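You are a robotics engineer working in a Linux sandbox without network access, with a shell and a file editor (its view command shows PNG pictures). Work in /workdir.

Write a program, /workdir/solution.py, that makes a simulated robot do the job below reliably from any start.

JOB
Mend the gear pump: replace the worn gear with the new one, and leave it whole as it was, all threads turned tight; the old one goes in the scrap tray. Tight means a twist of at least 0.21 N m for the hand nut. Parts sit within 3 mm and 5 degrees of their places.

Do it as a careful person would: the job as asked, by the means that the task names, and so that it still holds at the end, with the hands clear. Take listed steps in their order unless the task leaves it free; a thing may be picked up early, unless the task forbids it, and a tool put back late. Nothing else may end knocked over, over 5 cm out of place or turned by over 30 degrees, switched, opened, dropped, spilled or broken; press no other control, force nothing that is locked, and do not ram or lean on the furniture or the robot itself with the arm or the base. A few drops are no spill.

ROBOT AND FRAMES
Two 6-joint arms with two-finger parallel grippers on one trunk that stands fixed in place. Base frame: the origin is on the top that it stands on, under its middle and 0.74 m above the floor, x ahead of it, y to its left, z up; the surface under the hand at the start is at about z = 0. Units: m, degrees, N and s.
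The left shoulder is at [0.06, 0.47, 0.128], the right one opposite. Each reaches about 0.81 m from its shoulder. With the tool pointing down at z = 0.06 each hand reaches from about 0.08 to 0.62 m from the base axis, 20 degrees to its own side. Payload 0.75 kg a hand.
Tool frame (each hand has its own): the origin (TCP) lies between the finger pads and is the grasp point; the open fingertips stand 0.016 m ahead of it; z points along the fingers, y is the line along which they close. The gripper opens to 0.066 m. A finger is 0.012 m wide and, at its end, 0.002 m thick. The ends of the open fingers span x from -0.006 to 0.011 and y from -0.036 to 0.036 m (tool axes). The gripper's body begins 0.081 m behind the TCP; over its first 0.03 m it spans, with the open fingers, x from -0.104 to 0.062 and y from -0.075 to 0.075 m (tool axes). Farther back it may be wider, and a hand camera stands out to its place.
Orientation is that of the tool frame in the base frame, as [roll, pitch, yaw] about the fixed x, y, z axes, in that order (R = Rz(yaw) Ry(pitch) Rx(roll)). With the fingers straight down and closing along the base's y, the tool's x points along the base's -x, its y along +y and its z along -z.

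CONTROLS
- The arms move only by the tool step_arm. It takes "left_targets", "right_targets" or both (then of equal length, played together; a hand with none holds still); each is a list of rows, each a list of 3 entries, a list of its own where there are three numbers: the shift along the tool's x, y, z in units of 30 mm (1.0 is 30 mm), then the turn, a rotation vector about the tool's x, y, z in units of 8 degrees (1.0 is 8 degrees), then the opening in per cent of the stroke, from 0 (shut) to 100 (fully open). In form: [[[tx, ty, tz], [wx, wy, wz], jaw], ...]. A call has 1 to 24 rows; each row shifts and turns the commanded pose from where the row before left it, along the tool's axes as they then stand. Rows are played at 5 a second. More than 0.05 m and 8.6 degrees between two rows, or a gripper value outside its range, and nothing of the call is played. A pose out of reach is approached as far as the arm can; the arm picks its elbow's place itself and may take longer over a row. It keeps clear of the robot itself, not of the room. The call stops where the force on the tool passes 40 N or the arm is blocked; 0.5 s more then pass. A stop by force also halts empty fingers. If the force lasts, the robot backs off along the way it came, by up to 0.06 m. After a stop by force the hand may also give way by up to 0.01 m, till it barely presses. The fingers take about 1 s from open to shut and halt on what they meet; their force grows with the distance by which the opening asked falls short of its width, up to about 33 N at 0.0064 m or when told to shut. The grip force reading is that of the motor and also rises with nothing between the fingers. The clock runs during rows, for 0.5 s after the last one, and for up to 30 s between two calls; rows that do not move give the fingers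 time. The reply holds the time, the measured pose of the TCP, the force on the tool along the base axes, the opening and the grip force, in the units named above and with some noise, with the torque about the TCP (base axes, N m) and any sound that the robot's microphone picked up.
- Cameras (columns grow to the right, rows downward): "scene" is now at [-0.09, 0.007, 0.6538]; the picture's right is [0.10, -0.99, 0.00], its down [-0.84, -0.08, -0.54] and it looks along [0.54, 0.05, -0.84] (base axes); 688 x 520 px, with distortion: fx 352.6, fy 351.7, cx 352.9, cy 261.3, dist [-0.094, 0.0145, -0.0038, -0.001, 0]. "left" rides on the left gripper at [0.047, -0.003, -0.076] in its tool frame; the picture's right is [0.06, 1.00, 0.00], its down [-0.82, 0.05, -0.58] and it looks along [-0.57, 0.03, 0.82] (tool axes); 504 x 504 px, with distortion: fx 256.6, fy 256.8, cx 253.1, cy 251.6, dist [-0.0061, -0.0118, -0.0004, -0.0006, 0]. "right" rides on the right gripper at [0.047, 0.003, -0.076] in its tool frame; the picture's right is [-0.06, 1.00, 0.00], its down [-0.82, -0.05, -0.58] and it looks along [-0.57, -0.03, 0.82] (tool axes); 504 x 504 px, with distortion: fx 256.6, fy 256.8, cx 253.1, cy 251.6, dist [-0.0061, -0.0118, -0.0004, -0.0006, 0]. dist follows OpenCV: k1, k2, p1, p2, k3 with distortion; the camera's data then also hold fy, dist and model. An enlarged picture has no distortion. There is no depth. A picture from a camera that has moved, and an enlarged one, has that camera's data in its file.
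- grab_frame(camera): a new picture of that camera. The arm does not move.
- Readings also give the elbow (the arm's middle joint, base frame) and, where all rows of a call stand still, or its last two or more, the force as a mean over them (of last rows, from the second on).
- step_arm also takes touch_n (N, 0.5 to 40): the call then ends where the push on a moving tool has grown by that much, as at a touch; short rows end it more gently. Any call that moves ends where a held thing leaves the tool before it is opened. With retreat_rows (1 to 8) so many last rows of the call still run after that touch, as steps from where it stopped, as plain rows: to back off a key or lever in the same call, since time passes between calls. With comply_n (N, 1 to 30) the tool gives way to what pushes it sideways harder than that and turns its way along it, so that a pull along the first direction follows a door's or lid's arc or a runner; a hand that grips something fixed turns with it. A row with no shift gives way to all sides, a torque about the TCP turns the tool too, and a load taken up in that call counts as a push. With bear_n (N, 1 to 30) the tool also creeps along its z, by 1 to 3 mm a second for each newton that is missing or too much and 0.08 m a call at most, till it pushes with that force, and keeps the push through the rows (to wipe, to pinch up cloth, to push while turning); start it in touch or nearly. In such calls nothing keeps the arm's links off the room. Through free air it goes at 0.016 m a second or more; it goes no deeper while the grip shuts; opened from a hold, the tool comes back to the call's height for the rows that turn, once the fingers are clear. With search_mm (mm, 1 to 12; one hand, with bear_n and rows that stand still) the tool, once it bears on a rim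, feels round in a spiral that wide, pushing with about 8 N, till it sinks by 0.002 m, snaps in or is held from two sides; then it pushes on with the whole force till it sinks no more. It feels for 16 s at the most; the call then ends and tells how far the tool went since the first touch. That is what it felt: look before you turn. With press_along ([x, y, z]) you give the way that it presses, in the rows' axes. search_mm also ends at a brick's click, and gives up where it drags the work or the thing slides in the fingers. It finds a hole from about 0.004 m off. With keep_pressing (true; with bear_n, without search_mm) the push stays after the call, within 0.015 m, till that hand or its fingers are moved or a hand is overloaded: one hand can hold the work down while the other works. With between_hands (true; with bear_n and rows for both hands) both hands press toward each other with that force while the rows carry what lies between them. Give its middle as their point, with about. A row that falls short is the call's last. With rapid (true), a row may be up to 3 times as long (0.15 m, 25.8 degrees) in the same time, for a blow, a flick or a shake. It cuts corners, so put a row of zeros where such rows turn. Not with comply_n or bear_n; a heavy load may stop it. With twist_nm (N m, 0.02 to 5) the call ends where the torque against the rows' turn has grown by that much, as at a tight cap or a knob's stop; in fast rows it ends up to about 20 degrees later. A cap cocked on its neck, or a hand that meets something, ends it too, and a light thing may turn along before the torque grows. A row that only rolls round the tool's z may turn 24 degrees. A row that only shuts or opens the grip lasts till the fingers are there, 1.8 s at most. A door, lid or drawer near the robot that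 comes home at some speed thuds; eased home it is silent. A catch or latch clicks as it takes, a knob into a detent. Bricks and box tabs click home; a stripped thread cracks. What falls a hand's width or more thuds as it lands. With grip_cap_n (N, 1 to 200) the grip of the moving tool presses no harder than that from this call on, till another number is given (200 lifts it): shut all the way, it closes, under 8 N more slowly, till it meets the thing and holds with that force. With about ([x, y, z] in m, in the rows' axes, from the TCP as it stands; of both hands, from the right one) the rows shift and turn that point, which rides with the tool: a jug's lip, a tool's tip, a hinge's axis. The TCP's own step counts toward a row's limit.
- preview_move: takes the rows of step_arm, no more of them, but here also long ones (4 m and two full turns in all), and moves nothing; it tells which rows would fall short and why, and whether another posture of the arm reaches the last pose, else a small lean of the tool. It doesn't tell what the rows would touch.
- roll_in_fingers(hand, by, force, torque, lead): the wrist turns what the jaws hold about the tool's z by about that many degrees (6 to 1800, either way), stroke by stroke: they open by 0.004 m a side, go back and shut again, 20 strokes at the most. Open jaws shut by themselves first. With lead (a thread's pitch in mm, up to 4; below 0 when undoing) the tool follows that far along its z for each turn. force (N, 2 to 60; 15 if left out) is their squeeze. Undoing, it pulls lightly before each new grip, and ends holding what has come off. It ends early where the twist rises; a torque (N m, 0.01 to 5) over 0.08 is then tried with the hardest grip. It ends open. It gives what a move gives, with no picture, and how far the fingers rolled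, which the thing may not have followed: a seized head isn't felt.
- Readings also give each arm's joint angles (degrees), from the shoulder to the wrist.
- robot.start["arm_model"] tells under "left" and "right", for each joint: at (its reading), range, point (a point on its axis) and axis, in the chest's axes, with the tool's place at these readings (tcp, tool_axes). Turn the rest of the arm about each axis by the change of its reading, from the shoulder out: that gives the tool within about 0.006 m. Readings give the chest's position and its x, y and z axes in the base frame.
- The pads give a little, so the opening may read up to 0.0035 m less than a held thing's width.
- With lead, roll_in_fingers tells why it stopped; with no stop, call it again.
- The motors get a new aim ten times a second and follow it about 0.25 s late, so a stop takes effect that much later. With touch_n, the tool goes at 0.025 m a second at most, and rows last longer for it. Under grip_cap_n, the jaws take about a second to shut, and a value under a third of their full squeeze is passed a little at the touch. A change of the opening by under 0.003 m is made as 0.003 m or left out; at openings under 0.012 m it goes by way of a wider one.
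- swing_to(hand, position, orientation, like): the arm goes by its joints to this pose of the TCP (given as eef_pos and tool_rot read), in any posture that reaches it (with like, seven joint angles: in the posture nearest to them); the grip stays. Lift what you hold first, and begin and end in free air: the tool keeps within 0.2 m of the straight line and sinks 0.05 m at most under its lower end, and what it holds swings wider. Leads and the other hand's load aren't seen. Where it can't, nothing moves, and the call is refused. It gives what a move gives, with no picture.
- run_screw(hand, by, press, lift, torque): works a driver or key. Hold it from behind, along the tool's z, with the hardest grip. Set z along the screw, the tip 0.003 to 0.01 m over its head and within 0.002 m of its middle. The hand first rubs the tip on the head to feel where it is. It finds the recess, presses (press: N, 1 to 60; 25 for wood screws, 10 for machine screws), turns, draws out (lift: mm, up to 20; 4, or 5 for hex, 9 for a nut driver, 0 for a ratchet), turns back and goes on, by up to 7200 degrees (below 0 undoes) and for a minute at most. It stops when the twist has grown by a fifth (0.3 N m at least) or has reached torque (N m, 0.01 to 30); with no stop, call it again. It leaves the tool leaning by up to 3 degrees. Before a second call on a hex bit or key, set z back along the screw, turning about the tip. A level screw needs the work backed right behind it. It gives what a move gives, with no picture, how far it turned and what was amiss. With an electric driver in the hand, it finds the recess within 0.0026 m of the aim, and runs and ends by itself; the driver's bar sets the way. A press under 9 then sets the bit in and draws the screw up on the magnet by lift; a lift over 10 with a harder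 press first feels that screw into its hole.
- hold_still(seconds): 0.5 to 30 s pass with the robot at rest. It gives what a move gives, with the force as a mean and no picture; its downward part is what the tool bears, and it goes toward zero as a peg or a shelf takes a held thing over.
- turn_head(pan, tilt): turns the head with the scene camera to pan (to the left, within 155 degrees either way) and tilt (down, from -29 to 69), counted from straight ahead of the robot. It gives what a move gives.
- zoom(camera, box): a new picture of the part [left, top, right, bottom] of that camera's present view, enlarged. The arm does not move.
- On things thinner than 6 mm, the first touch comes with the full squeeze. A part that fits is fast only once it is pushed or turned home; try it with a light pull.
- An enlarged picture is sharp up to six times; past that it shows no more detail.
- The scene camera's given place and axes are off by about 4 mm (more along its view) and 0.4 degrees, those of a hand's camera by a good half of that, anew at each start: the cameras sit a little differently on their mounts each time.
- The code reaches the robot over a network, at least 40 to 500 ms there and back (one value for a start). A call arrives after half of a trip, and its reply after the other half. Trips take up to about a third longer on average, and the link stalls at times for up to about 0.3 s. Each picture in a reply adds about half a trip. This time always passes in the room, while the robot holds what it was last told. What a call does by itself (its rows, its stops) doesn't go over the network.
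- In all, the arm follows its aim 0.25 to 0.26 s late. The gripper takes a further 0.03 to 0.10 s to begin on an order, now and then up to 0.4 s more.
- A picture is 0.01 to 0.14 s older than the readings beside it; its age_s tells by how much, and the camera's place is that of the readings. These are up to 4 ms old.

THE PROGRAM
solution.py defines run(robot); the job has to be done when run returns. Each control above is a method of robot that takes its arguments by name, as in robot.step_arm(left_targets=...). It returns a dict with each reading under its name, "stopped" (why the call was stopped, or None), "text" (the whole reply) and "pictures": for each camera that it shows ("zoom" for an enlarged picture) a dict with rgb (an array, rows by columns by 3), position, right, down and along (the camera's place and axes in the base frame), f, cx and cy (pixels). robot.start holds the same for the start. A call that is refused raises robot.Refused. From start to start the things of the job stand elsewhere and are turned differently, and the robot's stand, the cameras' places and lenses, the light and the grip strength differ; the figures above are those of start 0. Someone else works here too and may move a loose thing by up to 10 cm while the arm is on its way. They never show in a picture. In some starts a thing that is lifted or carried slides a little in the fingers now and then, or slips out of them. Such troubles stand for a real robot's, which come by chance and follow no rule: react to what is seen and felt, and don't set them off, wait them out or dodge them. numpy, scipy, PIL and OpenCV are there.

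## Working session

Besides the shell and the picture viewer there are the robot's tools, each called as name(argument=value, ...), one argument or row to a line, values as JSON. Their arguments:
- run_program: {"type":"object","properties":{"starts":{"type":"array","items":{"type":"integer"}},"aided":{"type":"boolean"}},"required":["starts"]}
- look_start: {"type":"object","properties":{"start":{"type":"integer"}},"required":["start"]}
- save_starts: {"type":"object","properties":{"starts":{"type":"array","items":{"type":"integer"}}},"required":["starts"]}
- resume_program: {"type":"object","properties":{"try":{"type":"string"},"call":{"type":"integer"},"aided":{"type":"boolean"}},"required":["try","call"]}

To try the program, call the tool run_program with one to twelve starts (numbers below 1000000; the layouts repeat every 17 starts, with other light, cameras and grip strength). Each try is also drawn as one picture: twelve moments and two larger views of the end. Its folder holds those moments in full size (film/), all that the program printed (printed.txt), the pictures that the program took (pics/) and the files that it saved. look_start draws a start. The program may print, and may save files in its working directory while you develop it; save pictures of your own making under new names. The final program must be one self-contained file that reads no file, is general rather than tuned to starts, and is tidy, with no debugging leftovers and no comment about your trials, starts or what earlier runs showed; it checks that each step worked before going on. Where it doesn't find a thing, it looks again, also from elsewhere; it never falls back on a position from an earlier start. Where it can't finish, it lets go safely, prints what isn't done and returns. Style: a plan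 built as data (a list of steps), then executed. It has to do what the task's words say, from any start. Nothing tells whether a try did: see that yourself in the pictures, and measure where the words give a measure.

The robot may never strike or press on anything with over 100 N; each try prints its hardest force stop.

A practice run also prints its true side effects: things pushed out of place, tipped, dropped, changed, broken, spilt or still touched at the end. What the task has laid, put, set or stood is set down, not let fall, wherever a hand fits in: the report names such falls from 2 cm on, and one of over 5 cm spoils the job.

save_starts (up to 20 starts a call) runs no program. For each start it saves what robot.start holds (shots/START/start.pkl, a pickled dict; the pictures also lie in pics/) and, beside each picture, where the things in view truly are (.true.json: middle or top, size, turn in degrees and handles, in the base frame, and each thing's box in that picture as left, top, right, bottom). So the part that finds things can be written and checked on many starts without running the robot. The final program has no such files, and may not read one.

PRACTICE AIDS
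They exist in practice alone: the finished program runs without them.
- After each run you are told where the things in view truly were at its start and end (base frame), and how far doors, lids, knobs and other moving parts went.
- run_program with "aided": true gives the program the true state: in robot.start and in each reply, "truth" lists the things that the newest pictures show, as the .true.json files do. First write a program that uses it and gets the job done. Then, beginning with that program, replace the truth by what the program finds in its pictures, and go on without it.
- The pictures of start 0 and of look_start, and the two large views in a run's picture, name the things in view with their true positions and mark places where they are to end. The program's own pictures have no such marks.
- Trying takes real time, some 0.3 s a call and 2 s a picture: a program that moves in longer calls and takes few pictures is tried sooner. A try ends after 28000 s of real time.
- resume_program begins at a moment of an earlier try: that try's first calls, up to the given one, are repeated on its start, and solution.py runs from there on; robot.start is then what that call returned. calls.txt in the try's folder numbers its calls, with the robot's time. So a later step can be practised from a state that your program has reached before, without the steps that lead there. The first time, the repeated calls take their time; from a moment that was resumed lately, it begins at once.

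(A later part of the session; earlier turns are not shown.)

```bash
cd /workdir; cat src/10_geom.py src/20_solids.py src/25_parts.py src/30_view.py
```

```text
from dataclasses import dataclass
from itertools import combinations

import cv2
import numpy as np
from scipy import linalg, ndimage
from scipy.spatial.transform import Rotation

MM = 1e-3
DEG = np.pi / 180


# ----------------------------------------------------------------------------
# Poses: 4 x 4 matrices. A twist is a shift followed by a rotation vector.
# ----------------------------------------------------------------------------

def make_pose(position=(0, 0, 0), axes=np.eye(3)):
    pose = np.eye(4)
    pose[:3, :3], pose[:3, 3] = axes, position
    return pose


def shift(x=0.0, y=0.0, z=0.0):
    return make_pose((x, y, z))


def from_twist(twist):
    return make_pose(twist[:3], Rotation.from_rotvec(twist[3:]).as_matrix())


def to_twist(pose):
    return np.r_[pose[:3, 3], Rotation.from_matrix(pose[:3, :3]).as_rotvec()]


def turn(x=0.0, y=0.0, z=0.0):
    return from_twist([0, 0, 0, x, y, z])


def inv(pose):
    return make_pose(-pose[:3, :3].T @ pose[:3, 3], pose[:3, :3].T)


def apply(pose, points):
    return np.asarray(points) @ pose[:3, :3].T + pose[:3, 3]


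def level(position, yaw=0.0):
    """The pose of a thing that stands upright."""
    return shift(*position) @ turn(z=yaw)


def downward(position, yaw=0.0):
    """A tool pose with the fingers down and the camera's side toward yaw."""
    return level(position, yaw) @ turn(x=np.pi)


def yaw_of(pose):
    return np.arctan2(pose[1, 0], pose[0, 0])


def tilt_of(pose):
    return np.arccos(np.clip(pose[2, 2], -1, 1))


def wrap(angle, period=2 * np.pi):
    return (angle + period / 2) % period - period / 2


def norm(vector):
    return np.linalg.norm(vector, axis=-1)


def spread(xy, z, tilt, yaw):
    """The covariance of a twist, from standard deviations in millimetres and degrees."""
    return np.diag([xy * MM, xy * MM, z * MM, tilt * DEG, tilt * DEG, yaw * DEG]) ** 2


# ----------------------------------------------------------------------------
# Solids: they give the edges to look for and tell what they hide.
# ----------------------------------------------------------------------------

def resample(corners, spacing, closed=True):
    """Evenly spaced points along a polyline, with their tangents."""
    corners = np.asarray(corners, float)
    if closed:
        corners = np.vstack([corners, corners[:1]])
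    run = np.r_[0, np.cumsum(norm(np.diff(corners, axis=0)))]
    count = max(int(run[-1] / spacing), 20 if closed else 3)
    at = (np.arange(count) + 0.5) * run[-1] / count

    def along(s):
        return np.column_stack([np.interp(s, run, column) for column in corners.T])

    tangents = along(at + 0.2 * MM) - along(at - 0.2 * MM)
    return along(at), tangents / norm(tangents)[:, None]


def lifted(flat, z):
    return np.column_stack([flat, np.full(len(flat), z)])


class Prism:
    """An upright solid on a rounded rectangle; sizes are given in mm.

    shows names its useful edges: (t)op, (h)oles, (b)ottom and the (s)ides of a cylinder.
    """

    def __init__(self, length, width, corner, z, at=(0, 0), holes=(), shows='th', spacing=2.0):
        self.core = (np.array([length, width]) / 2 - corner) * MM
        self.corner = corner * MM
        self.bottom, self.top = z[0] * MM, z[1] * MM
        self.at = np.array(at) * MM
        self.holes = [(np.array([x * MM, 0]), bore * MM / 2) for x, bore in holes]
        self.shows = shows
        self.rim = resample(self.outline() + self.at, spacing * MM)
        angles = np.linspace(0, 2 * np.pi, 48, endpoint=False)
        ring = np.column_stack([np.cos(angles), -np.sin(angles)])
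        self.hole_rims = [resample(at + radius * ring, 1.2 * MM) for at, radius in self.holes]

    def outline(self):
        arcs = []
        for quarter, signs in enumerate([(1, 1), (-1, 1), (-1, -1), (1, -1)]):
            angles = (quarter + np.linspace(0, 1, 13)) * np.pi / 2
            arcs.append(self.core * signs + self.corner * np.column_stack([np.cos(angles), np.sin(angles)]))
        return np.vstack(arcs)

    def gap(self, flat):
        """How far points lie outside the outline."""
        over = np.abs(flat - self.at) - self.core
        return norm(np.maximum(over, 0)) + np.minimum(over.max(-1), 0) - self.corner

    def edges(self, eye):
        """Points and tangents of the edges that face the eye."""
        near, far = (self.top, self.bottom) if eye[2] > self.bottom else (self.bottom, self.top)
        flat, tangents = self.rim
        found = []
        for p, t in [self.rim] * ('t' in self.shows) + self.hole_rims * ('h' in self.shows):
            found.append((lifted(p, near), lifted(t, 0)))
        if 'b' in self.shows:
            facing = ((eye[:2] - flat) * tangents[:, ::-1] * [1, -1]).sum(1) / norm(eye - lifted(flat, far))
            wide = facing * abs(near - far) > 1.5 * MM
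            found.append((lifted(flat[wide], far), lifted(tangents[wide], 0)))
        for x, y in self.sides(eye):
            found.append(resample([(x, y, self.bottom), (x, y, self.top)], 2.5 * MM, closed=False))
        return found

    def sides(self, eye):
        """Where its upright edges stand."""
        away = eye[:2] - self.at
        if 's' not in self.shows or norm(away) < 2 * self.corner:
            return []
        angles = np.arctan2(away[1], away[0]) + np.array([1, -1]) * np.arccos(self.corner / norm(away))
        return self.at + self.corner * np.column_stack([np.cos(angles), np.sin(angles)])

    def hides(self, points, eye, margin):
        """Which points have this solid between them and the eye."""
        rise = eye[2] - points[:, 2]
        rise = np.where(np.abs(rise) < 1e-6, 1e-6, rise)
        ends = np.sort((np.array([[self.bottom], [self.top]]) - points[:, 2]) / rise, axis=0)
        beyond = (norm(points[:, :2] - self.at) + norm(self.core) + self.corner) / norm(points[:, :2] - eye[:2])
        first, last = np.maximum(ends[0], 0), np.minimum(ends[1], np.minimum(beyond, 1))
        crossing = np.flatnonzero(last - first > 1e-4)
        parts = np.linspace(first[crossing], last[crossing], 9)[..., None]
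        flat = points[crossing, :2] * (1 - parts) + eye[:2] * parts
        gap = self.gap(flat)
        for at, radius in self.holes:
            gap = np.maximum(gap, radius - norm(flat - at))
        hidden = np.zeros(len(points), bool)
        hidden[crossing] = (gap < margin).any(0)
        return hidden


class Cog(Prism):
    """A toothed wheel; flank lists the radius and half width along a tooth."""

    def __init__(self, teeth, flank, z):
        self.teeth, self.flank = teeth, np.array(flank) * MM
        super().__init__(2 * flank[-1][0], 2 * flank[-1][0], flank[-1][0], z, shows='tb', spacing=1.0)
        self.tips = self.outline().reshape(teeth, -1, 2)[:, len(flank) - 1:len(flank) + 1].reshape(-1, 2)

    def sides(self, eye):
        return self.tips if norm(eye[:2]) > 0.6 * norm(eye) else []

    def hides(self, points, eye, margin):
        return super().hides(points, eye, margin - 1.5 * MM * (margin < 0))

    def outline(self):
        tooth = lifted(np.vstack([self.flank * [1, -1], self.flank[::-1]]), 0)
        return np.vstack([apply(turn(z=2 * np.pi * n / self.teeth), tooth)[:, :2] for n in range(self.teeth)])


class Walls(Prism):
    """A prism that is hollow but for its thin sides."""

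    def gap(self, flat):
        return np.abs(super().gap(flat) + 2 * MM) - 2 * MM


def cylinder(diameter, z, at=(0, 0), **more):
    return Prism(diameter, diameter, diameter / 2, z, at, **more)


def visible_edges(shape, pose, others=()):
    """Edge points, tangents and solid numbers of a shape.

    pose and the poses of the others, (shape, pose) pairs, are in the camera's frame.
    """
    eye = inv(pose)[:3, 3]
    found = [(p, t, np.full(len(p), n)) for n, solid in enumerate(shape) for p, t in solid.edges(eye)]
    points, tangents, owner = (np.concatenate(column) for column in zip(*found))
    hidden = np.zeros(len(points), bool)
    for n, solid in enumerate(shape):
        own = owner == n
        hidden[own] |= solid.hides(points[own], eye, -0.15 * MM)
        hidden[~own] |= solid.hides(points[~own], eye, 0.4 * MM)
    for other, other_pose in others:
        into = inv(other_pose) @ pose
        for solid in other:
            hidden |= solid.hides(apply(into, points), apply(into, eye), 1.2 * MM)
    return points[~hidden], tangents[~hidden], owner[~hidden]


def carried(things, motion):
    return [(shape, motion @ pose) for shape, pose in things]


def corners_of(shape, pose):
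    return apply(pose, np.vstack([lifted(s.rim[0], z) for s in shape for z in (s.bottom, s.top)]))


def clearance(points, things):
    """The least distance of each set of points from these (shape, pose) pairs."""
    least = np.full(points.shape[:-2], np.inf)
    for shape, pose in things:
        local = apply(inv(pose), points)
        for solid in shape:
            beyond = np.maximum(local[..., 2] - solid.top, solid.bottom - local[..., 2])
            least = np.minimum(least, np.maximum(solid.gap(local[..., :2]), beyond).min(-1))
    return least


# ----------------------------------------------------------------------------
# The shapes of the things, each upright on its own origin with x along its length
# ----------------------------------------------------------------------------

STROKE = 66 * MM
TIP = 15.6 * MM  # the fingertips, ahead of the TCP

STUDS = (46, -46)
POCKETS = (15.4, -15.4)
STUD_TOP = 94.3 * MM
PUMP = ([Prism(159.6, 89.8, 1, (0, 7.4)),
         Prism(115.8, 57.5, 10.2, (7.4, 47.9), holes=[(x, 40) for x in POCKETS], shows='t', spacing=1.5),
         Prism(25, 92, 1, (16, 40), shows='')]
        + [cylinder(6, (10.3, 11.35), (x, y)) for x in (70, -70) for y in (35, -35)]
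        + [cylinder(8, (48, 91), (x, 0), shows='') for x in STUDS]
        + [cylinder(6, (93.5, 94.3), (x, 0)) for x in STUDS])
PLATE_HOLES = [(x, 9.55) for x in STUDS] + [(x, 13.3) for x in POCKETS]
WEAR_PLATE = [Prism(113.85, 47.85, 10, (0, 8), holes=PLATE_HOLES, spacing=1.5)]
BEARING_PLATE = [Prism(113.9, 50.95, 10, (0, 10), holes=PLATE_HOLES, spacing=1.5)]
COVER = [Prism(113.4, 53.5, 9.9, (0, 9), holes=[(x, 10) for x in STUDS], spacing=1.5),
         Prism(42, 22, 3, (9, 21), shows='')]
NUT = [cylinder(diameter, z, holes=[(0, 8.4)], shows='thbs', spacing=1.2)
       for diameter, z in [(28.6, (5, 17.2)), (18, (0, 5))]]
GEAR = [Cog(10, [(10.75, 1.85), (13.6, 2.16), (15.8, 1.81), (17.7, 0.67)], (13.6, 32.4)),
        cylinder(12, (32.4, 48.3), shows='tbs', spacing=1.2), cylinder(9, (48.3, 50)),
        cylinder(12, (1.7, 13.6), shows='tbs', spacing=1.2), cylinder(9, (0, 1.7))]
TRAY = [Walls(129, 109.6, 9.5, (0, 35), spacing=3)]
ROBOT_POST = [cylinder(110, (0, 700))]
ARM_FOOT = [cylinder(220, (0, 15)), cylinder(150, (15, 150))]


class Fingers:
    """The outline of the fingers as the hand's camera sees it, in the tool's frame."""

    INNER_ROOT, TIP_BACK, TIP_FRONT = (-17.44, 4.56, -30), (-1.06, 0, 15.37), (8.94, 0, 15.33)
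    TIP_OUTER, OUTER_ROOT = (8.94, 1.69, 15.33), (13.93, 12.94, -10)
    SHADOW = [(-28.3, 7.6, -60), TIP_BACK, TIP_FRONT, TIP_OUTER, (15.9, 17.4, -20),
              (15.9, 90, -20), (-28.3, 90, -60)]

    def __init__(self, opening):
        self.half = opening / 2 - 0.07 * MM

    def place(self, corners, side):
        return (np.array(corners) * MM + [0, self.half, 0]) * [1, side, 1]

    def edges(self, eye):
        lines = [(self.INNER_ROOT, self.TIP_BACK), (self.TIP_BACK, self.TIP_FRONT),
                 (self.TIP_OUTER, self.OUTER_ROOT)]
        return [resample(self.place(line, side), MM, closed=False) for line in lines for side in (1, -1)]

    def hides(self, points, eye, margin):
        return np.zeros(len(points), bool)


HAND_BODY = np.array([(x, y, z) for x in np.linspace(-0.104, 0.062, 9) for y in np.linspace(-0.075, 0.075, 7)
                      for z in (-0.081, -0.111)]
                     + [(0.05 * np.cos(n), 0.05 * np.sin(n), z) for n in range(6) for z in (-0.17, -0.23)])


def finger_points(opening):
    """Points on the outside of the fingers, in the tool's frame."""
    return np.array([(x, side * y, TIP - rise) for rise in np.arange(0, 91, 10) * MM for side in (1, -1)
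                     for x in (-1 * MM - 0.36 * rise, 4 * MM, 9 * MM + 0.2 * rise)
                     for y in (opening / 2, opening / 2 + 2 * MM + 0.45 * rise)])


# ----------------------------------------------------------------------------
# Pictures, and fitting shapes to their edges
# ----------------------------------------------------------------------------

class View:
    """A picture with its lens. pose is the camera's place in the base frame."""

    def __init__(self, picture, mat=np.zeros(3)):
        self.mat = mat
        self.rgb = cv2.GaussianBlur(np.asarray(picture['rgb'], np.float32), (0, 0), 0.7)
        self.focal = np.array([picture['f'], picture.get('fy', picture['f'])])
        self.centre = np.array([picture['cx'], picture['cy']])
        self.dist = np.asarray(picture.get('dist', np.zeros(5)), float)
        self.size = np.array(self.rgb.shape[1::-1])
        axes = np.column_stack([picture['right'], picture['down'], picture['along']])
        self.pose = make_pose(picture['position'], Rotation.from_matrix(axes).as_matrix())
        self.blocked = np.zeros(self.rgb.shape[:2], np.uint8)

    def project(self, points):
        """Pixels of points given in the camera's frame."""
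        depth = np.maximum(points[..., 2], 1e-3)
        x, y = np.clip(points[..., 0] / depth, -1.4, 1.4), np.clip(points[..., 1] / depth, -1.4, 1.4)
        k1, k2, p1, p2, k3 = self.dist
        r2 = x * x + y * y
        gain = 1 + r2 * (k1 + r2 * (k2 + r2 * k3))
        bent = np.stack([x * gain + 2 * p1 * x * y + p2 * (r2 + 2 * x * x),
                         y * gain + 2 * p2 * x * y + p1 * (r2 + 2 * y * y)], -1)
        return bent * self.focal + self.centre

    def pixels_of(self, points):
        """Pixels of points given in the base frame."""
        return self.project(apply(inv(self.pose), points))

    def shows(self, pixels, border=4):
        inside = ((pixels >= border) & (pixels <= self.size - 1 - border)).all(-1)
        index = np.clip(np.rint(pixels), 0, self.size - 1).astype(int)
        return inside & (self.blocked[index[..., 1], index[..., 0]] == 0)

    def colours(self, pixels):
        return cv2.remap(self.rgb, pixels.astype(np.float32), None, cv2.INTER_LINEAR,
                         borderMode=cv2.BORDER_REPLICATE)

    def tints(self, pixels):
        """Warmth, greenness and brightness beyond the mat's for a table of pixels; NaN where unseen."""
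        red, green, blue = np.moveaxis(np.log(self.colours(pixels) + 4), -1, 0)
        tints = np.stack([red - blue, green - (red + blue) / 2, (red + green + blue) / 3], -1)
        return np.where(self.shows(pixels)[..., None], tints - self.mat, np.nan)

    def slid(self, point, pixels):
        """The level shift that moves a point of the camera's frame by so many pixels."""
        ray, up = point + np.r_[pixels / self.focal * point[2], 0], self.pose[2, :3]
        return shift(*ray * (point @ up) / (ray @ up) - point)

    def steps_across(self, pixels, normals, reach):
        """Offsets and strengths of the colour steps along each normal."""
        offsets = np.arange(-reach - 1, reach + 1.01, 0.5)
        strips = self.colours(pixels[:, None] + offsets[:, None] * normals[:, None])
        slope = ndimage.gaussian_filter1d(norm(strips[:, 2:] - strips[:, :-2]), 0.8, axis=1)
        left, middle, right = slope[:, :-2], slope[:, 1:-1], slope[:, 2:]
        beside = ndimage.maximum_filter1d(middle, 13, axis=1)
        peak = (middle > left) & (middle >= right) & (middle > 3.5) & (middle > 0.25 * beside)
        refined = 0.25 * (left - right) / np.minimum(left - 2 * middle + right, -1e-6)
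        return offsets[2:-2] + np.where(peak, refined, 0), np.where(peak, middle, 0)


@dataclass
class Fit:
    pose: np.ndarray         # of the shape, in the camera's frame
    support: float           # share of its visible edges that were found
    count: int               # number of edge points found
    information: np.ndarray  # inverse covariance of a twist in the shape's frame

    @property
    def evidence(self):
        """By how many the edge points that were found outnumber those that were not."""
        return self.count * (2 - 1 / max(self.support, 0.01))


def edges_in(view, shape, pose, others):
    """The edge points of a shape that a picture shows apart from each other, their pixels and their normals."""
    points, tangents, _ = visible_edges(shape, pose, others)
    pixels = view.project(apply(pose, points))
    ahead = view.project(apply(pose, points + tangents * 0.1 * MM)) - pixels
    normals = ahead[:, ::-1] * [-1, 1] / np.maximum(norm(ahead), 1e-9)[:, None]
    cell = view.focal[0] / norm(pose[:3, 3]) * 0.8 * MM
    kept = np.unique(np.rint(pixels / cell), axis=0, return_index=True)[1]
    return points[kept], pixels[kept], normals[kept]


def fit_edges(view, shape, guess, doubt, others=(), reaches=(8, 5, 3, 2, 1.5), start=None, glare=0.001):
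    """Moves a shape from its guessed pose in the camera's frame onto the picture's edges.

    doubt is the guess's covariance; glare is by how many pixels all edges may seem to swell.
    reaches are in pixels, or in steps of 0.3 mm where the picture is finer than the shapes are true.
    """
    pose, swell = guess if start is None else start, 0.0
    prior = linalg.block_diag(np.linalg.inv(doubt), glare ** -2)
    nudges = [from_twist(row) for row in np.eye(6) * 1e-5]
    per_mm = view.focal[0] / norm(pose[:3, 3]) * MM
    for reach in np.multiply(reaches, max(1, 0.3 * per_mm)):
        edges = edges_in(view, shape, pose, carried(others, pose @ inv(guess)))
        points, pixels, normals = (column[view.shows(edges[1])] for column in edges)
        if len(points) < 12:
            return Fit(guess, 0.0, 0, np.zeros((6, 6)))
        offsets, strength = view.steps_across(pixels, normals, int(reach) + 3)
        merit = strength / (strength + 12)

        def travel(to):
            return ((view.project(apply(to, points)) - pixels) * normals).sum(1)

        slopes = np.column_stack([travel(pose @ nudge) * 1e5 for nudge in nudges] + [np.ones(len(points))])
        each = np.arange(len(points))
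        for width in (reach * 0.8, reach * 0.6, reach * 0.45):
            misses = offsets - travel(pose)[:, None] - swell
            liking = merit * np.exp(-0.5 * (misses / width) ** 2)
            best = liking.argmax(1)
            miss, weight = misses[each, best], liking[each, best] / width ** 2
            information = slopes.T @ (slopes * weight[:, None])
            pull = slopes.T @ (weight * miss) - prior @ np.r_[to_twist(inv(guess) @ pose), swell]
            step = np.linalg.solve(information + prior, pull)
            pose, swell = pose @ from_twist(step[:6]), swell + step[6]
    found = (np.abs(miss) < max(0.9, 0.45 * per_mm)) & (weight > 0)
    return Fit(pose, found.mean(), int(found.sum()), information[:6, :6])


def best_alignment(view, shape, guesses, reach, others=()):
    """The guess that meets the most edges when slid at its height by up to reach pixels, and where to."""
    soft = cv2.GaussianBlur(view.rgb, (0, 0), 1.0)
    across, down = cv2.Sobel(soft, -1, 1, 0) / 8, cv2.Sobel(soft, -1, 0, 1) / 8
    maps = []
    for angle in np.arange(8) * np.pi / 8:
        c, s = np.float32(np.cos(angle)), np.float32(np.sin(angle))
        step = np.maximum(norm(across * c + down * s) - 1.5 * norm(down * c - across * s), 0)
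        step = np.where(view.blocked, 0, step / (step + 8))
        maps.append(np.pad(cv2.GaussianBlur(cv2.dilate(step, np.ones((3, 3))), (0, 0), 1.0), reach))
    ranked = []
    for guess in guesses:
        points, pixels, normals = edges_in(view, shape, guess, others)
        inside = ((pixels >= 0) & (pixels <= view.size - 1)).all(1)
        ways = np.rint(np.arctan2(normals[:, 1], normals[:, 0]) * 8 / np.pi).astype(int) % 8
        score = np.zeros((2 * reach + 1, 2 * reach + 1), np.float32)
        for (u, v), way in zip(np.rint(pixels[inside]).astype(int), ways[inside]):
            score += maps[way][v:v + 2 * reach + 1, u:u + 2 * reach + 1]
        slide = np.array(cv2.minMaxLoc(score)[3]) - reach
        middle = apply(guess, points).mean(0) if len(points) else guess[:3, 3]
        ranked.append((score.max() / (inside.sum() + 10), guess, view.slid(middle, slide) @ guess))
    return max(ranked, key=lambda entry: entry[0])[1:]


def find_shape(view, shape, guesses, slack, doubt, others=(), **options):
    """Fits a shape that is within slack, sideways, of one of these poses of the base frame."""
    guesses = [inv(view.pose) @ guess for guess in guesses]
    reach = int(np.clip(slack * view.focal[0] / guesses[0][2, 3], 4, 110))
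    guess, start = best_alignment(view, shape, guesses, reach, others)
    if reach > 20:
        up = start[:3, :3].T @ view.pose[2, :3]
        turns = [start @ turn(*up * k * DEG) for k in (0, -2, 2)]
        start = best_alignment(view, shape, turns, 12, carried(others, start @ inv(guess)))[1]
    return fit_edges(view, shape, guess, doubt, others, start=start, **options)


# ----------------------------------------------------------------------------
# Colours, each told by how it differs from the mat in the same camera
# ----------------------------------------------------------------------------

@dataclass
class Colour:
    warmth: float
    green: float
    darkest: float
    brightest: float
    play: float

    def likeness(self, tints):
        warmth, green, brightness = np.moveaxis(tints, -1, 0)
        shade = brightness - np.clip(brightness, self.darkest, self.brightest)
        off = ((warmth - self.warmth) ** 2 + 3 * (green - self.green) ** 2) / self.play ** 2 + (shade / 0.15) ** 2
        return np.nan_to_num(np.exp(-0.5 * off))


MAT = Colour(0, 0, -0.5, 0.5, 0.1)
BLACK = Colour(0.28, -0.02, -2.0, -0.35, 0.11)
STEEL = Colour(0.33, -0.01, -0.1, 1.2, 0.11)
WHITE = Colour(0.31, 0, 0.15, 1.2, 0.11)
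BRONZE = Colour(0.93, 0.09, -0.2, 0.7, 0.2)
BRASS = Colour(0.56, 0.04, -0.3, 0.8, 0.11)
BROWN = Colour(0.65, -0.02, -1.4, -0.4, 0.14)
PAPER = Colour(0.33, 0, 0.45, 2, 0.15)
RED = Colour(1.12, -0.41, -0.6, 0.3, 0.3)

CELL = 3 * MM
AREA = np.stack(np.meshgrid(np.arange(-0.09, 0.6, CELL), np.arange(-0.12, 0.63, CELL), indexing='ij'), -1)


def tints_over(view, height):
    """The colours of the left arm's area, as if all that is seen lay at this height."""
    return view.tints(view.pixels_of(np.dstack([AREA, np.full(AREA.shape[:2], height)])))


def filled(size, corners):
    """A table that is true between these corners, given by column and row."""
    hull = cv2.convexHull(np.ascontiguousarray(np.rint(corners * 16), np.int32))
    return cv2.fillConvexPoly(np.zeros(size, np.uint8), hull, 1, shift=4) > 0


def covered(points):
    """The cells of the area that lie between these points."""
    return filled(AREA.shape[:2], ((points[:, :2] - AREA[0, 0]) / CELL)[:, ::-1])


def value_at(table, points):
    """Looks points up in a table over the area."""
    cells = (points[..., :2] - AREA[0, 0]) / CELL
    return ndimage.map_coordinates(table, np.moveaxis(cells, -1, 0), order=0, mode='nearest')


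def mat_tint(view):
    """The colour of the mat, which is the largest and bluest thing in view."""
    tints = tints_over(view, 0).reshape(-1, 3)
    tints = tints[np.isfinite(tints[:, 0])]
    return np.median(tints[np.abs(tints[:, 0] - np.percentile(tints[:, 0], 20)) < 0.1], axis=0)


def patches(view, colour, size, height):
    """The places and strengths of patches with this colour and size, the clearest first."""
    likeness = colour.likeness(tints_over(view, height))
    middle, around = (ndimage.gaussian_filter(likeness, size / CELL * part) for part in (0.3, 0.7))
    score = middle - around
    peaks = (score == ndimage.maximum_filter(score, int(size / CELL))) & (score > 0.06)
    order = np.argsort(-score[peaks])
    return list(zip(AREA[peaks][order], score[peaks][order]))


def best_outlines(view, shape, colour, guesses, count):
    """So many guesses, each leaning another way, slid to where their outline best covers the colour.

    The shape's first solid has that colour; the others may be of steel.
    """
    step, reach = 3, 12
    tints = view.tints(np.dstack(np.meshgrid(*(np.arange(0, size, step) for size in view.size))))
    own = colour.likeness(tints)
    gains = [np.pad((np.minimum(likeness, 0.4) - 0.2) * np.isfinite(tints[..., 0]), reach).astype(np.float32)
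             for likeness in (own, np.maximum(own, STEEL.likeness(tints)))]
    ranked = []
    for guess in guesses:
        body, *more = (filled(own.shape, view.pixels_of(corners_of([solid], guess)) / step) for solid in shape)
        masks = body, np.any([body] + more, 0) & ~body
        score = sum(cv2.matchTemplate(gain, mask.astype(np.float32), cv2.TM_CCORR) for gain, mask in zip(gains, masks))
        slide = (np.array(cv2.minMaxLoc(score)[3]) - reach) * step
        seen = inv(view.pose) @ guess
        ranked.append((score.max(), view.pose @ view.slid(seen[:3, 3], slide) @ seen))
    best = []
    for _, pose in sorted(ranked, key=lambda entry: -entry[0]):
        if all(tilt_of(inv(pose) @ other) > 12 * DEG for other in best):
            best.append(pose)
    return best[:count]
```

```bash
cd /workdir; cat src/40_arm.py src/50_eye.py src/55_things.py
```

```text
# ----------------------------------------------------------------------------
# The arm: its readings are corrected by what its camera sees, and its commands
# lead each joint by that joint's friction.
# ----------------------------------------------------------------------------

JOINTS = [0, 1, 3, 4, 5, 6]
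JOINT_STIFFNESS = 200  # N m per radian
WRIST_END = 165 * DEG


class Trouble(Exception):
    """A step did not come out as it should."""


class Arm:
    def __init__(self, robot):
        self.robot = robot
        model = robot.start['arm_model']['left']
        chest = make_pose(robot.start['chest position'], np.transpose(robot.start['chest axes']))
        self.pivots = apply(chest, model['point'])[JOINTS]
        axes = np.array(model['axis'])[JOINTS] @ chest[:3, :3].T
        self.axes = axes / norm(axes)[:, None]
        self.model_angles = np.array(model['at'])[JOINTS] * DEG
        self.ranges = np.array(model['range'])[JOINTS] * DEG
        tool_axes = Rotation.from_matrix(np.transpose(model['tool_axes'])).as_matrix()
        self.model_pose = chest @ make_pose(model['tcp'], tool_axes)
        self.sightings = []
        self.usual_leads = np.array([[-0.25, -1.6, -0.65, -0.25, -0.35, -0.3],
                                     [0.25, 0.05, 0.05, 0.3, 0.3, 0.3]]) * DEG
        self.leads = self.usual_leads.copy()
        self.load = 0.0
        self.rows = []
        self.note(robot.start)
        self.jaw = min(self.opening, STROKE)
        self.anchor()

    def note(self, reply):
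        self.reply = reply
        axes = Rotation.from_euler('xyz', reply['left_tool_rot'], degrees=True).as_matrix()
        self.reading = make_pose(reply['left_eef_pos'], axes)
        self.angles = np.array(reply['left_joint angles'])[JOINTS] * DEG
        self.opening = reply['left_opening']
        self.holding = self.opening > 3 * MM and reply['left_grasp_force'] > 8
        self.pull = -reply['left_contact_force'][2]
        self.torque = reply['left_moment'][2]

    def chain(self, angles):
        """The tool's pose at these joint angles, and the twist that each joint gives it."""
        moved, lines = np.eye(4), []
        for pivot, axis, angle in zip(self.pivots, self.axes, angles - self.model_angles):
            lines.append((apply(moved, pivot), moved[:3, :3] @ axis))
            moved = moved @ shift(*pivot) @ turn(*axis * angle) @ shift(*-pivot)
        pose = moved @ self.model_pose
        pivots, axes = map(np.array, zip(*lines))
        pivots, axes = apply(inv(pose), pivots), axes @ pose[:3, :3]
        return pose, np.hstack([np.cross(pivots, axes), axes]).T

    def angles_for(self, reading):
        """The joint angles, near the present ones, at which the tool would read like this."""
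        angles = self.angles
        goal = self.chain(angles)[0] @ inv(self.reading) @ reading
        for _ in range(25):
            pose, jacobian = self.chain(angles)
            step = np.linalg.lstsq(jacobian, to_twist(inv(pose) @ goal), rcond=1e-4)[0]
            angles = angles + step / max(1, np.abs(step).max() / 0.35)
            if np.abs(step).max() < 1e-5:
                break
        return wrap(angles)

    def error_at(self, angles):
        """The twist from the read to the true tool pose in this posture, with its covariance."""
        jacobian = self.chain(angles)[1]
        information, pull = np.eye(6) / (3 * DEG) ** 2, np.zeros(6)
        apart = [norm((angles - posture) * [0.6, 1, 1, 1, 1, 0.3]) + 0.05 * abs(load - self.load)
                 for posture, load, _, _ in self.sightings]
        for rank, index in enumerate(np.argsort(apart)[:8]):
            offsets, certainty = self.sightings[index][2:]
            drift = (0.03 * DEG + 0.01 * apart[index]) ** 2 * (1 + rank)
            weight = np.linalg.solve(np.eye(6) + certainty * drift, certainty)
            information, pull = information + weight, pull + weight @ offsets
        covariance = np.linalg.inv(information)
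        return jacobian @ covariance @ pull, jacobian @ covariance @ jacobian.T

    def learn(self, reading, true_pose, information):
        """Keeps a sighting of the tool's true pose as offsets of the joints."""
        angles = self.angles_for(reading)
        jacobian = self.chain(angles)[1]
        offsets = np.linalg.solve(jacobian, to_twist(inv(reading) @ true_pose))
        self.sightings.append((angles, self.load, offsets, jacobian.T @ information @ jacobian))

    @property
    def pose(self):
        """Where the tool truly is."""
        return self.reading @ from_twist(self.error_at(self.angles)[0])

    def reading_for(self, pose):
        reading = pose
        for _ in range(2):
            reading = pose @ inv(from_twist(self.error_at(self.angles_for(reading))[0]))
        return reading

    def reaches(self, pose):
        angles = self.angles_for(pose)
        margin = np.minimum(angles - self.ranges[:, 0], self.ranges[:, 1] - angles).min()
        easy_wrist = abs(angles[3]) < 70 * DEG and angles[4] > 25 * DEG
        return (margin > 6 * DEG and easy_wrist and norm(pose[:2, 3] - self.pivots[0, :2]) > 0.12
                and norm(self.chain(angles)[0][:3, 3] - pose[:3, 3]) < 5 * MM)

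    def led(self, reading, angles, urge=0):
        """The command for this reading, as each joint is urged on (1), back (-1) or not at all."""
        pose, jacobian = self.chain(angles)
        rest = self.leads.mean(0)
        lead = rest + np.abs(urge) * (np.where(urge > 0, self.leads[1], self.leads[0]) - rest)
        lead[:3] += pose[2, :3] @ jacobian[:3, :3] * self.load / JOINT_STIFFNESS
        return reading @ from_twist(jacobian @ lead)

    def anchor(self):
        """Gives the arm a command that is exactly known, which a stop leaves it without."""
        self.command, rest = self.reading, self.led(self.reading, self.angles)
        self.note(self.robot.swing_to(
            hand='left', position=rest[:3, 3].tolist(), like=self.reply['left_joint angles'],
            orientation=Rotation.from_matrix(rest[:3, :3]).as_euler('xyz', degrees=True).tolist()))
        self.command = rest

    def queue(self, pose, pace=25 * MM, roll=0.0, turn_pace=8 * DEG):
        """Adds rows that go straight to this command, rolling by about that angle."""
        start = self.command
        way, change = pose[:3, 3] - start[:3, 3], inv(start) @ pose
        roll += wrap(np.arctan2(change[1, 0] - change[0, 1], change[0, 0] + change[1, 1]) - roll)
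        lean = to_twist(change @ turn(z=-roll))[3:]
        count = np.ceil(max(norm(way) / pace, np.hypot(norm(lean), roll) / turn_pace, 1))
        for part in np.arange(1, count + 1) / count:
            pose = shift(*way * part) @ start @ turn(*lean * part) @ turn(z=roll * part)
            step = to_twist(inv(self.command) @ pose).round(9)
            self.rows.append([(step[:3] / 0.03).tolist(), (step[3:] / (8 * DEG)).tolist(),
                              float(np.clip(100 * self.jaw / STROKE, 0, 100))])
            self.command = pose

    def queue_rest(self, pose=None):
        """Adds a row after which the arm pushes no way where it is, or once it is in this pose."""
        self.queue(self.led(self.reading, self.angles) if pose is None else self.led(*self.aim(pose)[:2]))

    def queue_jaw(self, width):
        self.jaw = width
        self.queue(self.command)
        self.queue(self.command)

    def queue_roll(self, angle, pace=None):
        self.queue(self.command @ turn(z=angle), roll=angle, turn_pace=pace or 23.8 * DEG)

    def play(self, **options):
        """Plays the queued rows. Tells whether all were played; only an asked-for stop may end them."""
        rows, self.rows = self.rows, []
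        for first in range(0, len(rows), 24):
            self.note(self.robot.step_arm(left_targets=rows[first:first + 24], **options))
            stop = self.reply['stopped']
            if stop:
                self.anchor()
                if 'asked' not in stop:
                    raise Trouble(stop)
                return False
        return True

    def aim(self, pose):
        """The reading and joint angles for a true pose, and the roll that leads there."""
        goal = self.reading_for(pose)
        angles = self.angles_for(goal)
        if (angles < self.ranges[:, 0]).any() or (angles > self.ranges[:, 1]).any():
            raise Trouble('a pose is out of reach')
        return goal, angles, (angles - self.angles) @ [1, 0, 0, 0, 0, -1]

    def left_over(self, goal):
        twist = to_twist(inv(self.reading) @ goal)
        if norm(twist[:3]) > 20 * MM or norm(twist[3:]) > 6 * DEG:
            raise Trouble('the arm fell short of a pose')
        return twist

    def push(self, pose, pace=25 * MM, **options):
        """One straight move to a true pose; it may end in touch with something."""
        goal, angles, roll = self.aim(pose)
        urge = np.clip((angles - self.angles) / (0.15 * DEG), -1, 1)
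        if norm(goal[:3, 3] - self.reading[:3, 3]) > pace:
            self.queue(self.led(self.reading, self.angles, urge))
        self.queue(self.led(goal, angles, urge), pace, roll)
        return self.play(**options)

    def move(self, pose, pace=25 * MM):
        """One straight move through free air. What is left over refines the leads."""
        goal, angles, _ = self.aim(pose)
        urge = np.clip((angles - self.angles) / (0.15 * DEG), -1, 1)
        self.push(pose, pace)
        left_over = np.linalg.solve(self.chain(self.angles)[1], self.left_over(goal))
        self.leads += 0.4 * np.clip(left_over, -0.3 * DEG, 0.3 * DEG) * np.array([1 - urge, 1 + urge]) / 2
        self.leads = np.clip(self.leads, self.usual_leads - 0.8 * DEG, self.usual_leads + 0.8 * DEG)

    def travel(self, pose, height):
        """Up to this height, across and down to within a few mm of a true pose."""
        goal, angles, roll = self.aim(pose)
        rise, drop = (max(height - end[2, 3], 0) for end in (self.pose, pose))
        self.queue(shift(z=rise) @ self.led(self.reading, self.angles))
        self.queue(self.command)
        if abs(roll) > 40 * DEG:
            ahead = np.clip(roll, self.angles[5] - WRIST_END, self.angles[5] + WRIST_END)
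            self.queue_roll(ahead)
            roll -= ahead
        end = self.led(goal, angles)
        self.queue(shift(z=drop) @ end, 30 * MM, roll)
        self.queue(self.command)
        self.queue(end)
        self.play()
        self.left_over(goal)

    def miss(self, pose, ahead):
        """How far a point ahead of the TCP is from where this pose has it: sideways, up, tilted, turned."""
        off = to_twist(inv(pose @ shift(z=ahead)) @ self.pose @ shift(z=ahead))
        return np.array([norm(off[:2]), abs(off[2]), norm(off[3:5]), abs(off[5])])

    def settle(self, pose, within, tries=5, ahead=TIP):
        """Corrects until the tool is within so many mm and degrees of the pose."""
        for _ in range(tries):
            if (self.miss(pose, ahead) < np.multiply(within, [MM, MM, DEG, DEG])).all():
                return
            self.move(pose, 12 * MM)


# ----------------------------------------------------------------------------
# The hand's camera
# ----------------------------------------------------------------------------

def adjoint(pose):
    """Carries twists from a frame with this pose into the frame that the pose is given in."""
    axes = pose[:3, :3]
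    return np.block([[axes, np.cross(pose[:3, 3], axes.T).T], [np.zeros((3, 3)), axes]])


def box_around(view, points, margin, least):
    """A box with the picture's proportions that holds these points of the base frame."""
    pixels = np.clip(view.pixels_of(points), 0, view.size)
    low, high = pixels.min(0) - margin, pixels.max(0) + margin
    size = view.size * np.clip(((high - low) / view.size).max(), least, 0.98)
    corner = np.clip((low + high - size) / 2, 0, view.size - size)
    return [int(value) for value in np.r_[corner, corner + size]]


class HandCamera:
    DESIGN_PLACE = np.array([47.0, -2.9, -75.8]) * MM

    def __init__(self, robot, arm):
        self.robot, self.arm = robot, arm
        self.lens = View(robot.start['pictures']['left'])
        self.mount = make_pose(self.DESIGN_PLACE, (inv(arm.reading) @ self.lens.pose)[:3, :3])
        self.stated_mount = self.mount
        self.mat = np.zeros(3)
        self.stated_error = (self.lens.pose - arm.reading @ self.mount)[:3, 3]

    def look(self, at=None):
        """A picture, enlarged on these points of the base frame if any are given."""
        if at is None:
            view = View(self.robot.grab_frame(camera='left')['pictures']['left'], self.mat)
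        else:
            self.lens.pose = self.arm.pose @ self.mount
            box = box_around(self.lens, at, 14, 0.25)
            view = View(self.robot.zoom(camera='left', box=box)['pictures']['zoom'], self.mat)
        self.arm.reading = shift(*-self.stated_error) @ view.pose @ inv(self.stated_mount)
        view.pose = self.arm.pose @ self.mount
        fingers = Fingers(self.arm.opening)
        for side in (1, -1):
            outline = resample(fingers.place(fingers.SHADOW, side), MM)[0]
            cv2.fillPoly(view.blocked, [np.rint(view.project(apply(inv(self.mount), outline))).astype(np.int32)], 1)
        view.blocked = cv2.dilate(view.blocked, np.ones((9, 9)))
        return view

    def calibrate(self):
        """Finds the camera's true place on the hand from the outline of the open fingers."""
        fingers = [Fingers(self.arm.opening)]
        ends = np.vstack([points for points, _ in fingers[0].edges(None)])
        view = self.look(apply(self.arm.pose, np.vstack([ends * 1.2, ends + [0.01, 0, 0]])))
        view.blocked[:] = 0
        guess = inv(self.stated_mount)
        start = best_alignment(view, fingers, [shift(z=z * MM) @ guess for z in range(-10, 11, 2)], 45)[1]
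        fit = fit_edges(view, fingers, guess, spread(3, 3, 0.15, 0.15), reaches=(5, 3, 2, 1.5, 1), start=start)
        if fit.support > 0.85:
            self.mount = inv(fit.pose)
        return fit.support > 0.85

    def doubt(self, pose):
        """The covariance of where a thing that truly has this pose will appear."""
        into_thing = adjoint(inv(pose) @ self.arm.pose)
        doubt = 4 * self.arm.error_at(self.arm.angles)[1] + spread(0.5, 0.5, 0.15, 0.15)
        return into_thing @ doubt @ into_thing.T

    def adopt(self, view, pump_pose, fit):
        """Corrects the arm's readings by where the pump appears in this picture."""
        view.pose = pump_pose @ inv(fit.pose)
        tool = view.pose @ inv(self.mount)
        into_pump = adjoint(inv(pump_pose) @ tool)
        self.arm.learn(self.arm.reading, tool, into_pump.T @ fit.information @ into_pump / 4)


# ----------------------------------------------------------------------------
# The loose things
# ----------------------------------------------------------------------------

PITCH = 1.25 * MM
THREAD = 8 * MM  # how far a nut rises until it is off its thread
TRAY_FLOOR = 4 * MM
FALLEN = 25 * DEG  # a nut or gear that leans more has fallen over
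YAWS = np.arange(0, 360, 15) * DEG


@dataclass(eq=False)
class Thing:
    shape: list
    colour: Colour
    size: float              # of its patch of colour
    period: float            # the turn after which it looks the same; 0 if it is round
    hold: tuple              # how far behind its middle the TCP goes, and how high the fingertips
    width: float = 0.0       # between the fingers
    weight: float = 0.0
    entry: float = 0.0       # how far over its home it first meets the pump
    rests: tuple = (0,)      # the tilts, in degrees, at which it can be let go
    home: np.ndarray = None  # in the pump's frame
    pose: np.ndarray = None  # as last known, in the base frame
    fallen: bool = False     # when it was last found; it is then taken across its body

    @property
    def height(self):
        return max(solid.top for solid in self.shape)

    @property
    def middle(self):
        """The height of the middle of its body."""
        return (self.shape[0].bottom + self.shape[0].top) / 2

    @property
    def centre(self):
        return apply(self.pose, [0, 0, self.middle])

    @property
    def is_plate(self):
        return self.period == np.pi and self.home is not None

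    @property
    def topples(self):
        return len(self.rests) > 1

    @property
    def span(self):
        """The opening at which the fingers hold it."""
        return 2 * self.shape[0].corner - MM if self.fallen else self.width

    @property
    def jaw(self):
        """The opening with which to reach round it."""
        return STROKE if self.is_plate else self.span + (14 if self.period or self.fallen else 7) * MM

    def resting(self, place, azimuth=0.0, tilt=0.0, spin=0.0):
        """Its pose on a floor at this place, with its top leaning toward azimuth."""
        pose = turn(z=azimuth) @ turn(y=tilt) @ turn(z=spin) @ shift(z=-self.middle)
        return shift(*place) @ shift(z=-corners_of(self.shape, pose)[:, 2].min()) @ pose

    def restings(self, place):
        """The ways in which it may have come to lie at this place, but for which end is which."""
        tilts = np.arange(0, 91 if self.topples else 31, 15) * DEG
        return [self.resting(place, azimuth, tilt) for tilt in tilts for azimuth in np.arange(0, 360, 10) * DEG]

    def turned(self, pose):
        """This pose at all turns that look different."""
        return [pose @ turn(z=yaw - self.period / 2) for yaw in np.arange(0, self.period or DEG, 4.5 * DEG)]

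    def facing(self, pose, yaw):
        """Of the poses that look just like this one, that which is turned nearest to yaw."""
        off = wrap(yaw - yaw_of(pose))
        return pose @ turn(z=np.round(off / self.period) * self.period if self.period else off)

    def grasp(self, pose, yaw):
        """The tool's pose on this thing as it stands so, with the camera's side toward about yaw."""
        if self.is_plate:
            yaw = yaw_of(self.facing(pose, yaw))
        return downward(apply(pose, [0, 0, self.hold[1]]), yaw) @ shift(x=-self.hold[0], z=-TIP)

    def grasps_from_above(self, pose):
        return [self.grasp(pose, yaw) for yaw in YAWS]

    def grasps(self):
        """The tool's poses on it. If it has fallen, the tool leans the same way, so as to turn it up."""
        if not self.fallen:
            return self.grasps_from_above(self.pose)
        tilt, floor = tilt_of(self.pose), corners_of(self.shape, self.pose)[:, 2].min()
        tools = []
        for azimuth in YAWS if tilt > 165 * DEG else [np.arctan2(self.pose[1, 2], self.pose[0, 2])]:
            for yaw, most in [(0, 50 * DEG), (np.pi, 40 * DEG)]:
                for lean in np.linspace(0, most * min(tilt / (90 * DEG), 1), 6):
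                    tool = level(self.centre, azimuth) @ turn(y=lean) @ downward((0, 0, TIP - 7 * MM), yaw)
                    tool = tool @ shift(x=-4 * MM)
                    tips = apply(tool, finger_points(self.jaw))[:, 2].min()
                    tools.append(shift(z=max(floor + 3 * MM - tips, 0)) @ tool)
        return tools

    def footprint(self):
        """Points under it and under the open fingers round it, in its own frame."""
        if self.fallen:
            return np.vstack([lifted(cylinder(size, (0, 0)).rim[0][::4], 0) for size in (30, 60, 90)])
        rim = lifted(self.shape[0].rim[0][::4], 0)
        fingers = [(x, side * (self.jaw / 2 + 9 * MM), 0) for x in (-8 * MM, 8 * MM) for side in (1, -1)]
        return np.vstack([rim, rim * [1, 0, 1], fingers])


def loose_things():
    def nut(x):
        return Thing(NUT, BLACK, 0.029, 0, (0, 9 * MM), 28.4 * MM, 0.4, STUD_TOP - 0.075,
                     rests=(0, 18, 90, 106), home=shift(x * MM, 0, 0.075))

    def plate(shape, colour, width, weight, z):
        return Thing(shape, colour, 0.06, np.pi, (3.5 * MM, 2 * MM), width * MM, weight, STUD_TOP - z, home=shift(z=z))

    def gear(colour):
        return Thing(GEAR, colour, 0.036, 36 * DEG, (3.5 * MM, 35.5 * MM), 12 * MM, 1.2, 25 * MM, rests=(0, 50, 90))

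    return {'left nut': nut(STUDS[0]), 'right nut': nut(STUDS[1]),
            'cover': plate(COVER, STEEL, 53.8, 4.3, 0.066),
            'bearing plate': plate(BEARING_PLATE, BRONZE, 50.8, 4.5, 0.056),
            'wear plate': plate(WEAR_PLATE, WHITE, 47.9, 0.6, 0.048),
            'drive gear': gear(STEEL), 'worn gear': gear(BROWN), 'new gear': gear(BRASS),
            'tray': Thing(TRAY, RED, 0.11, np.pi, (0, 40 * MM), 12 * MM)}
```

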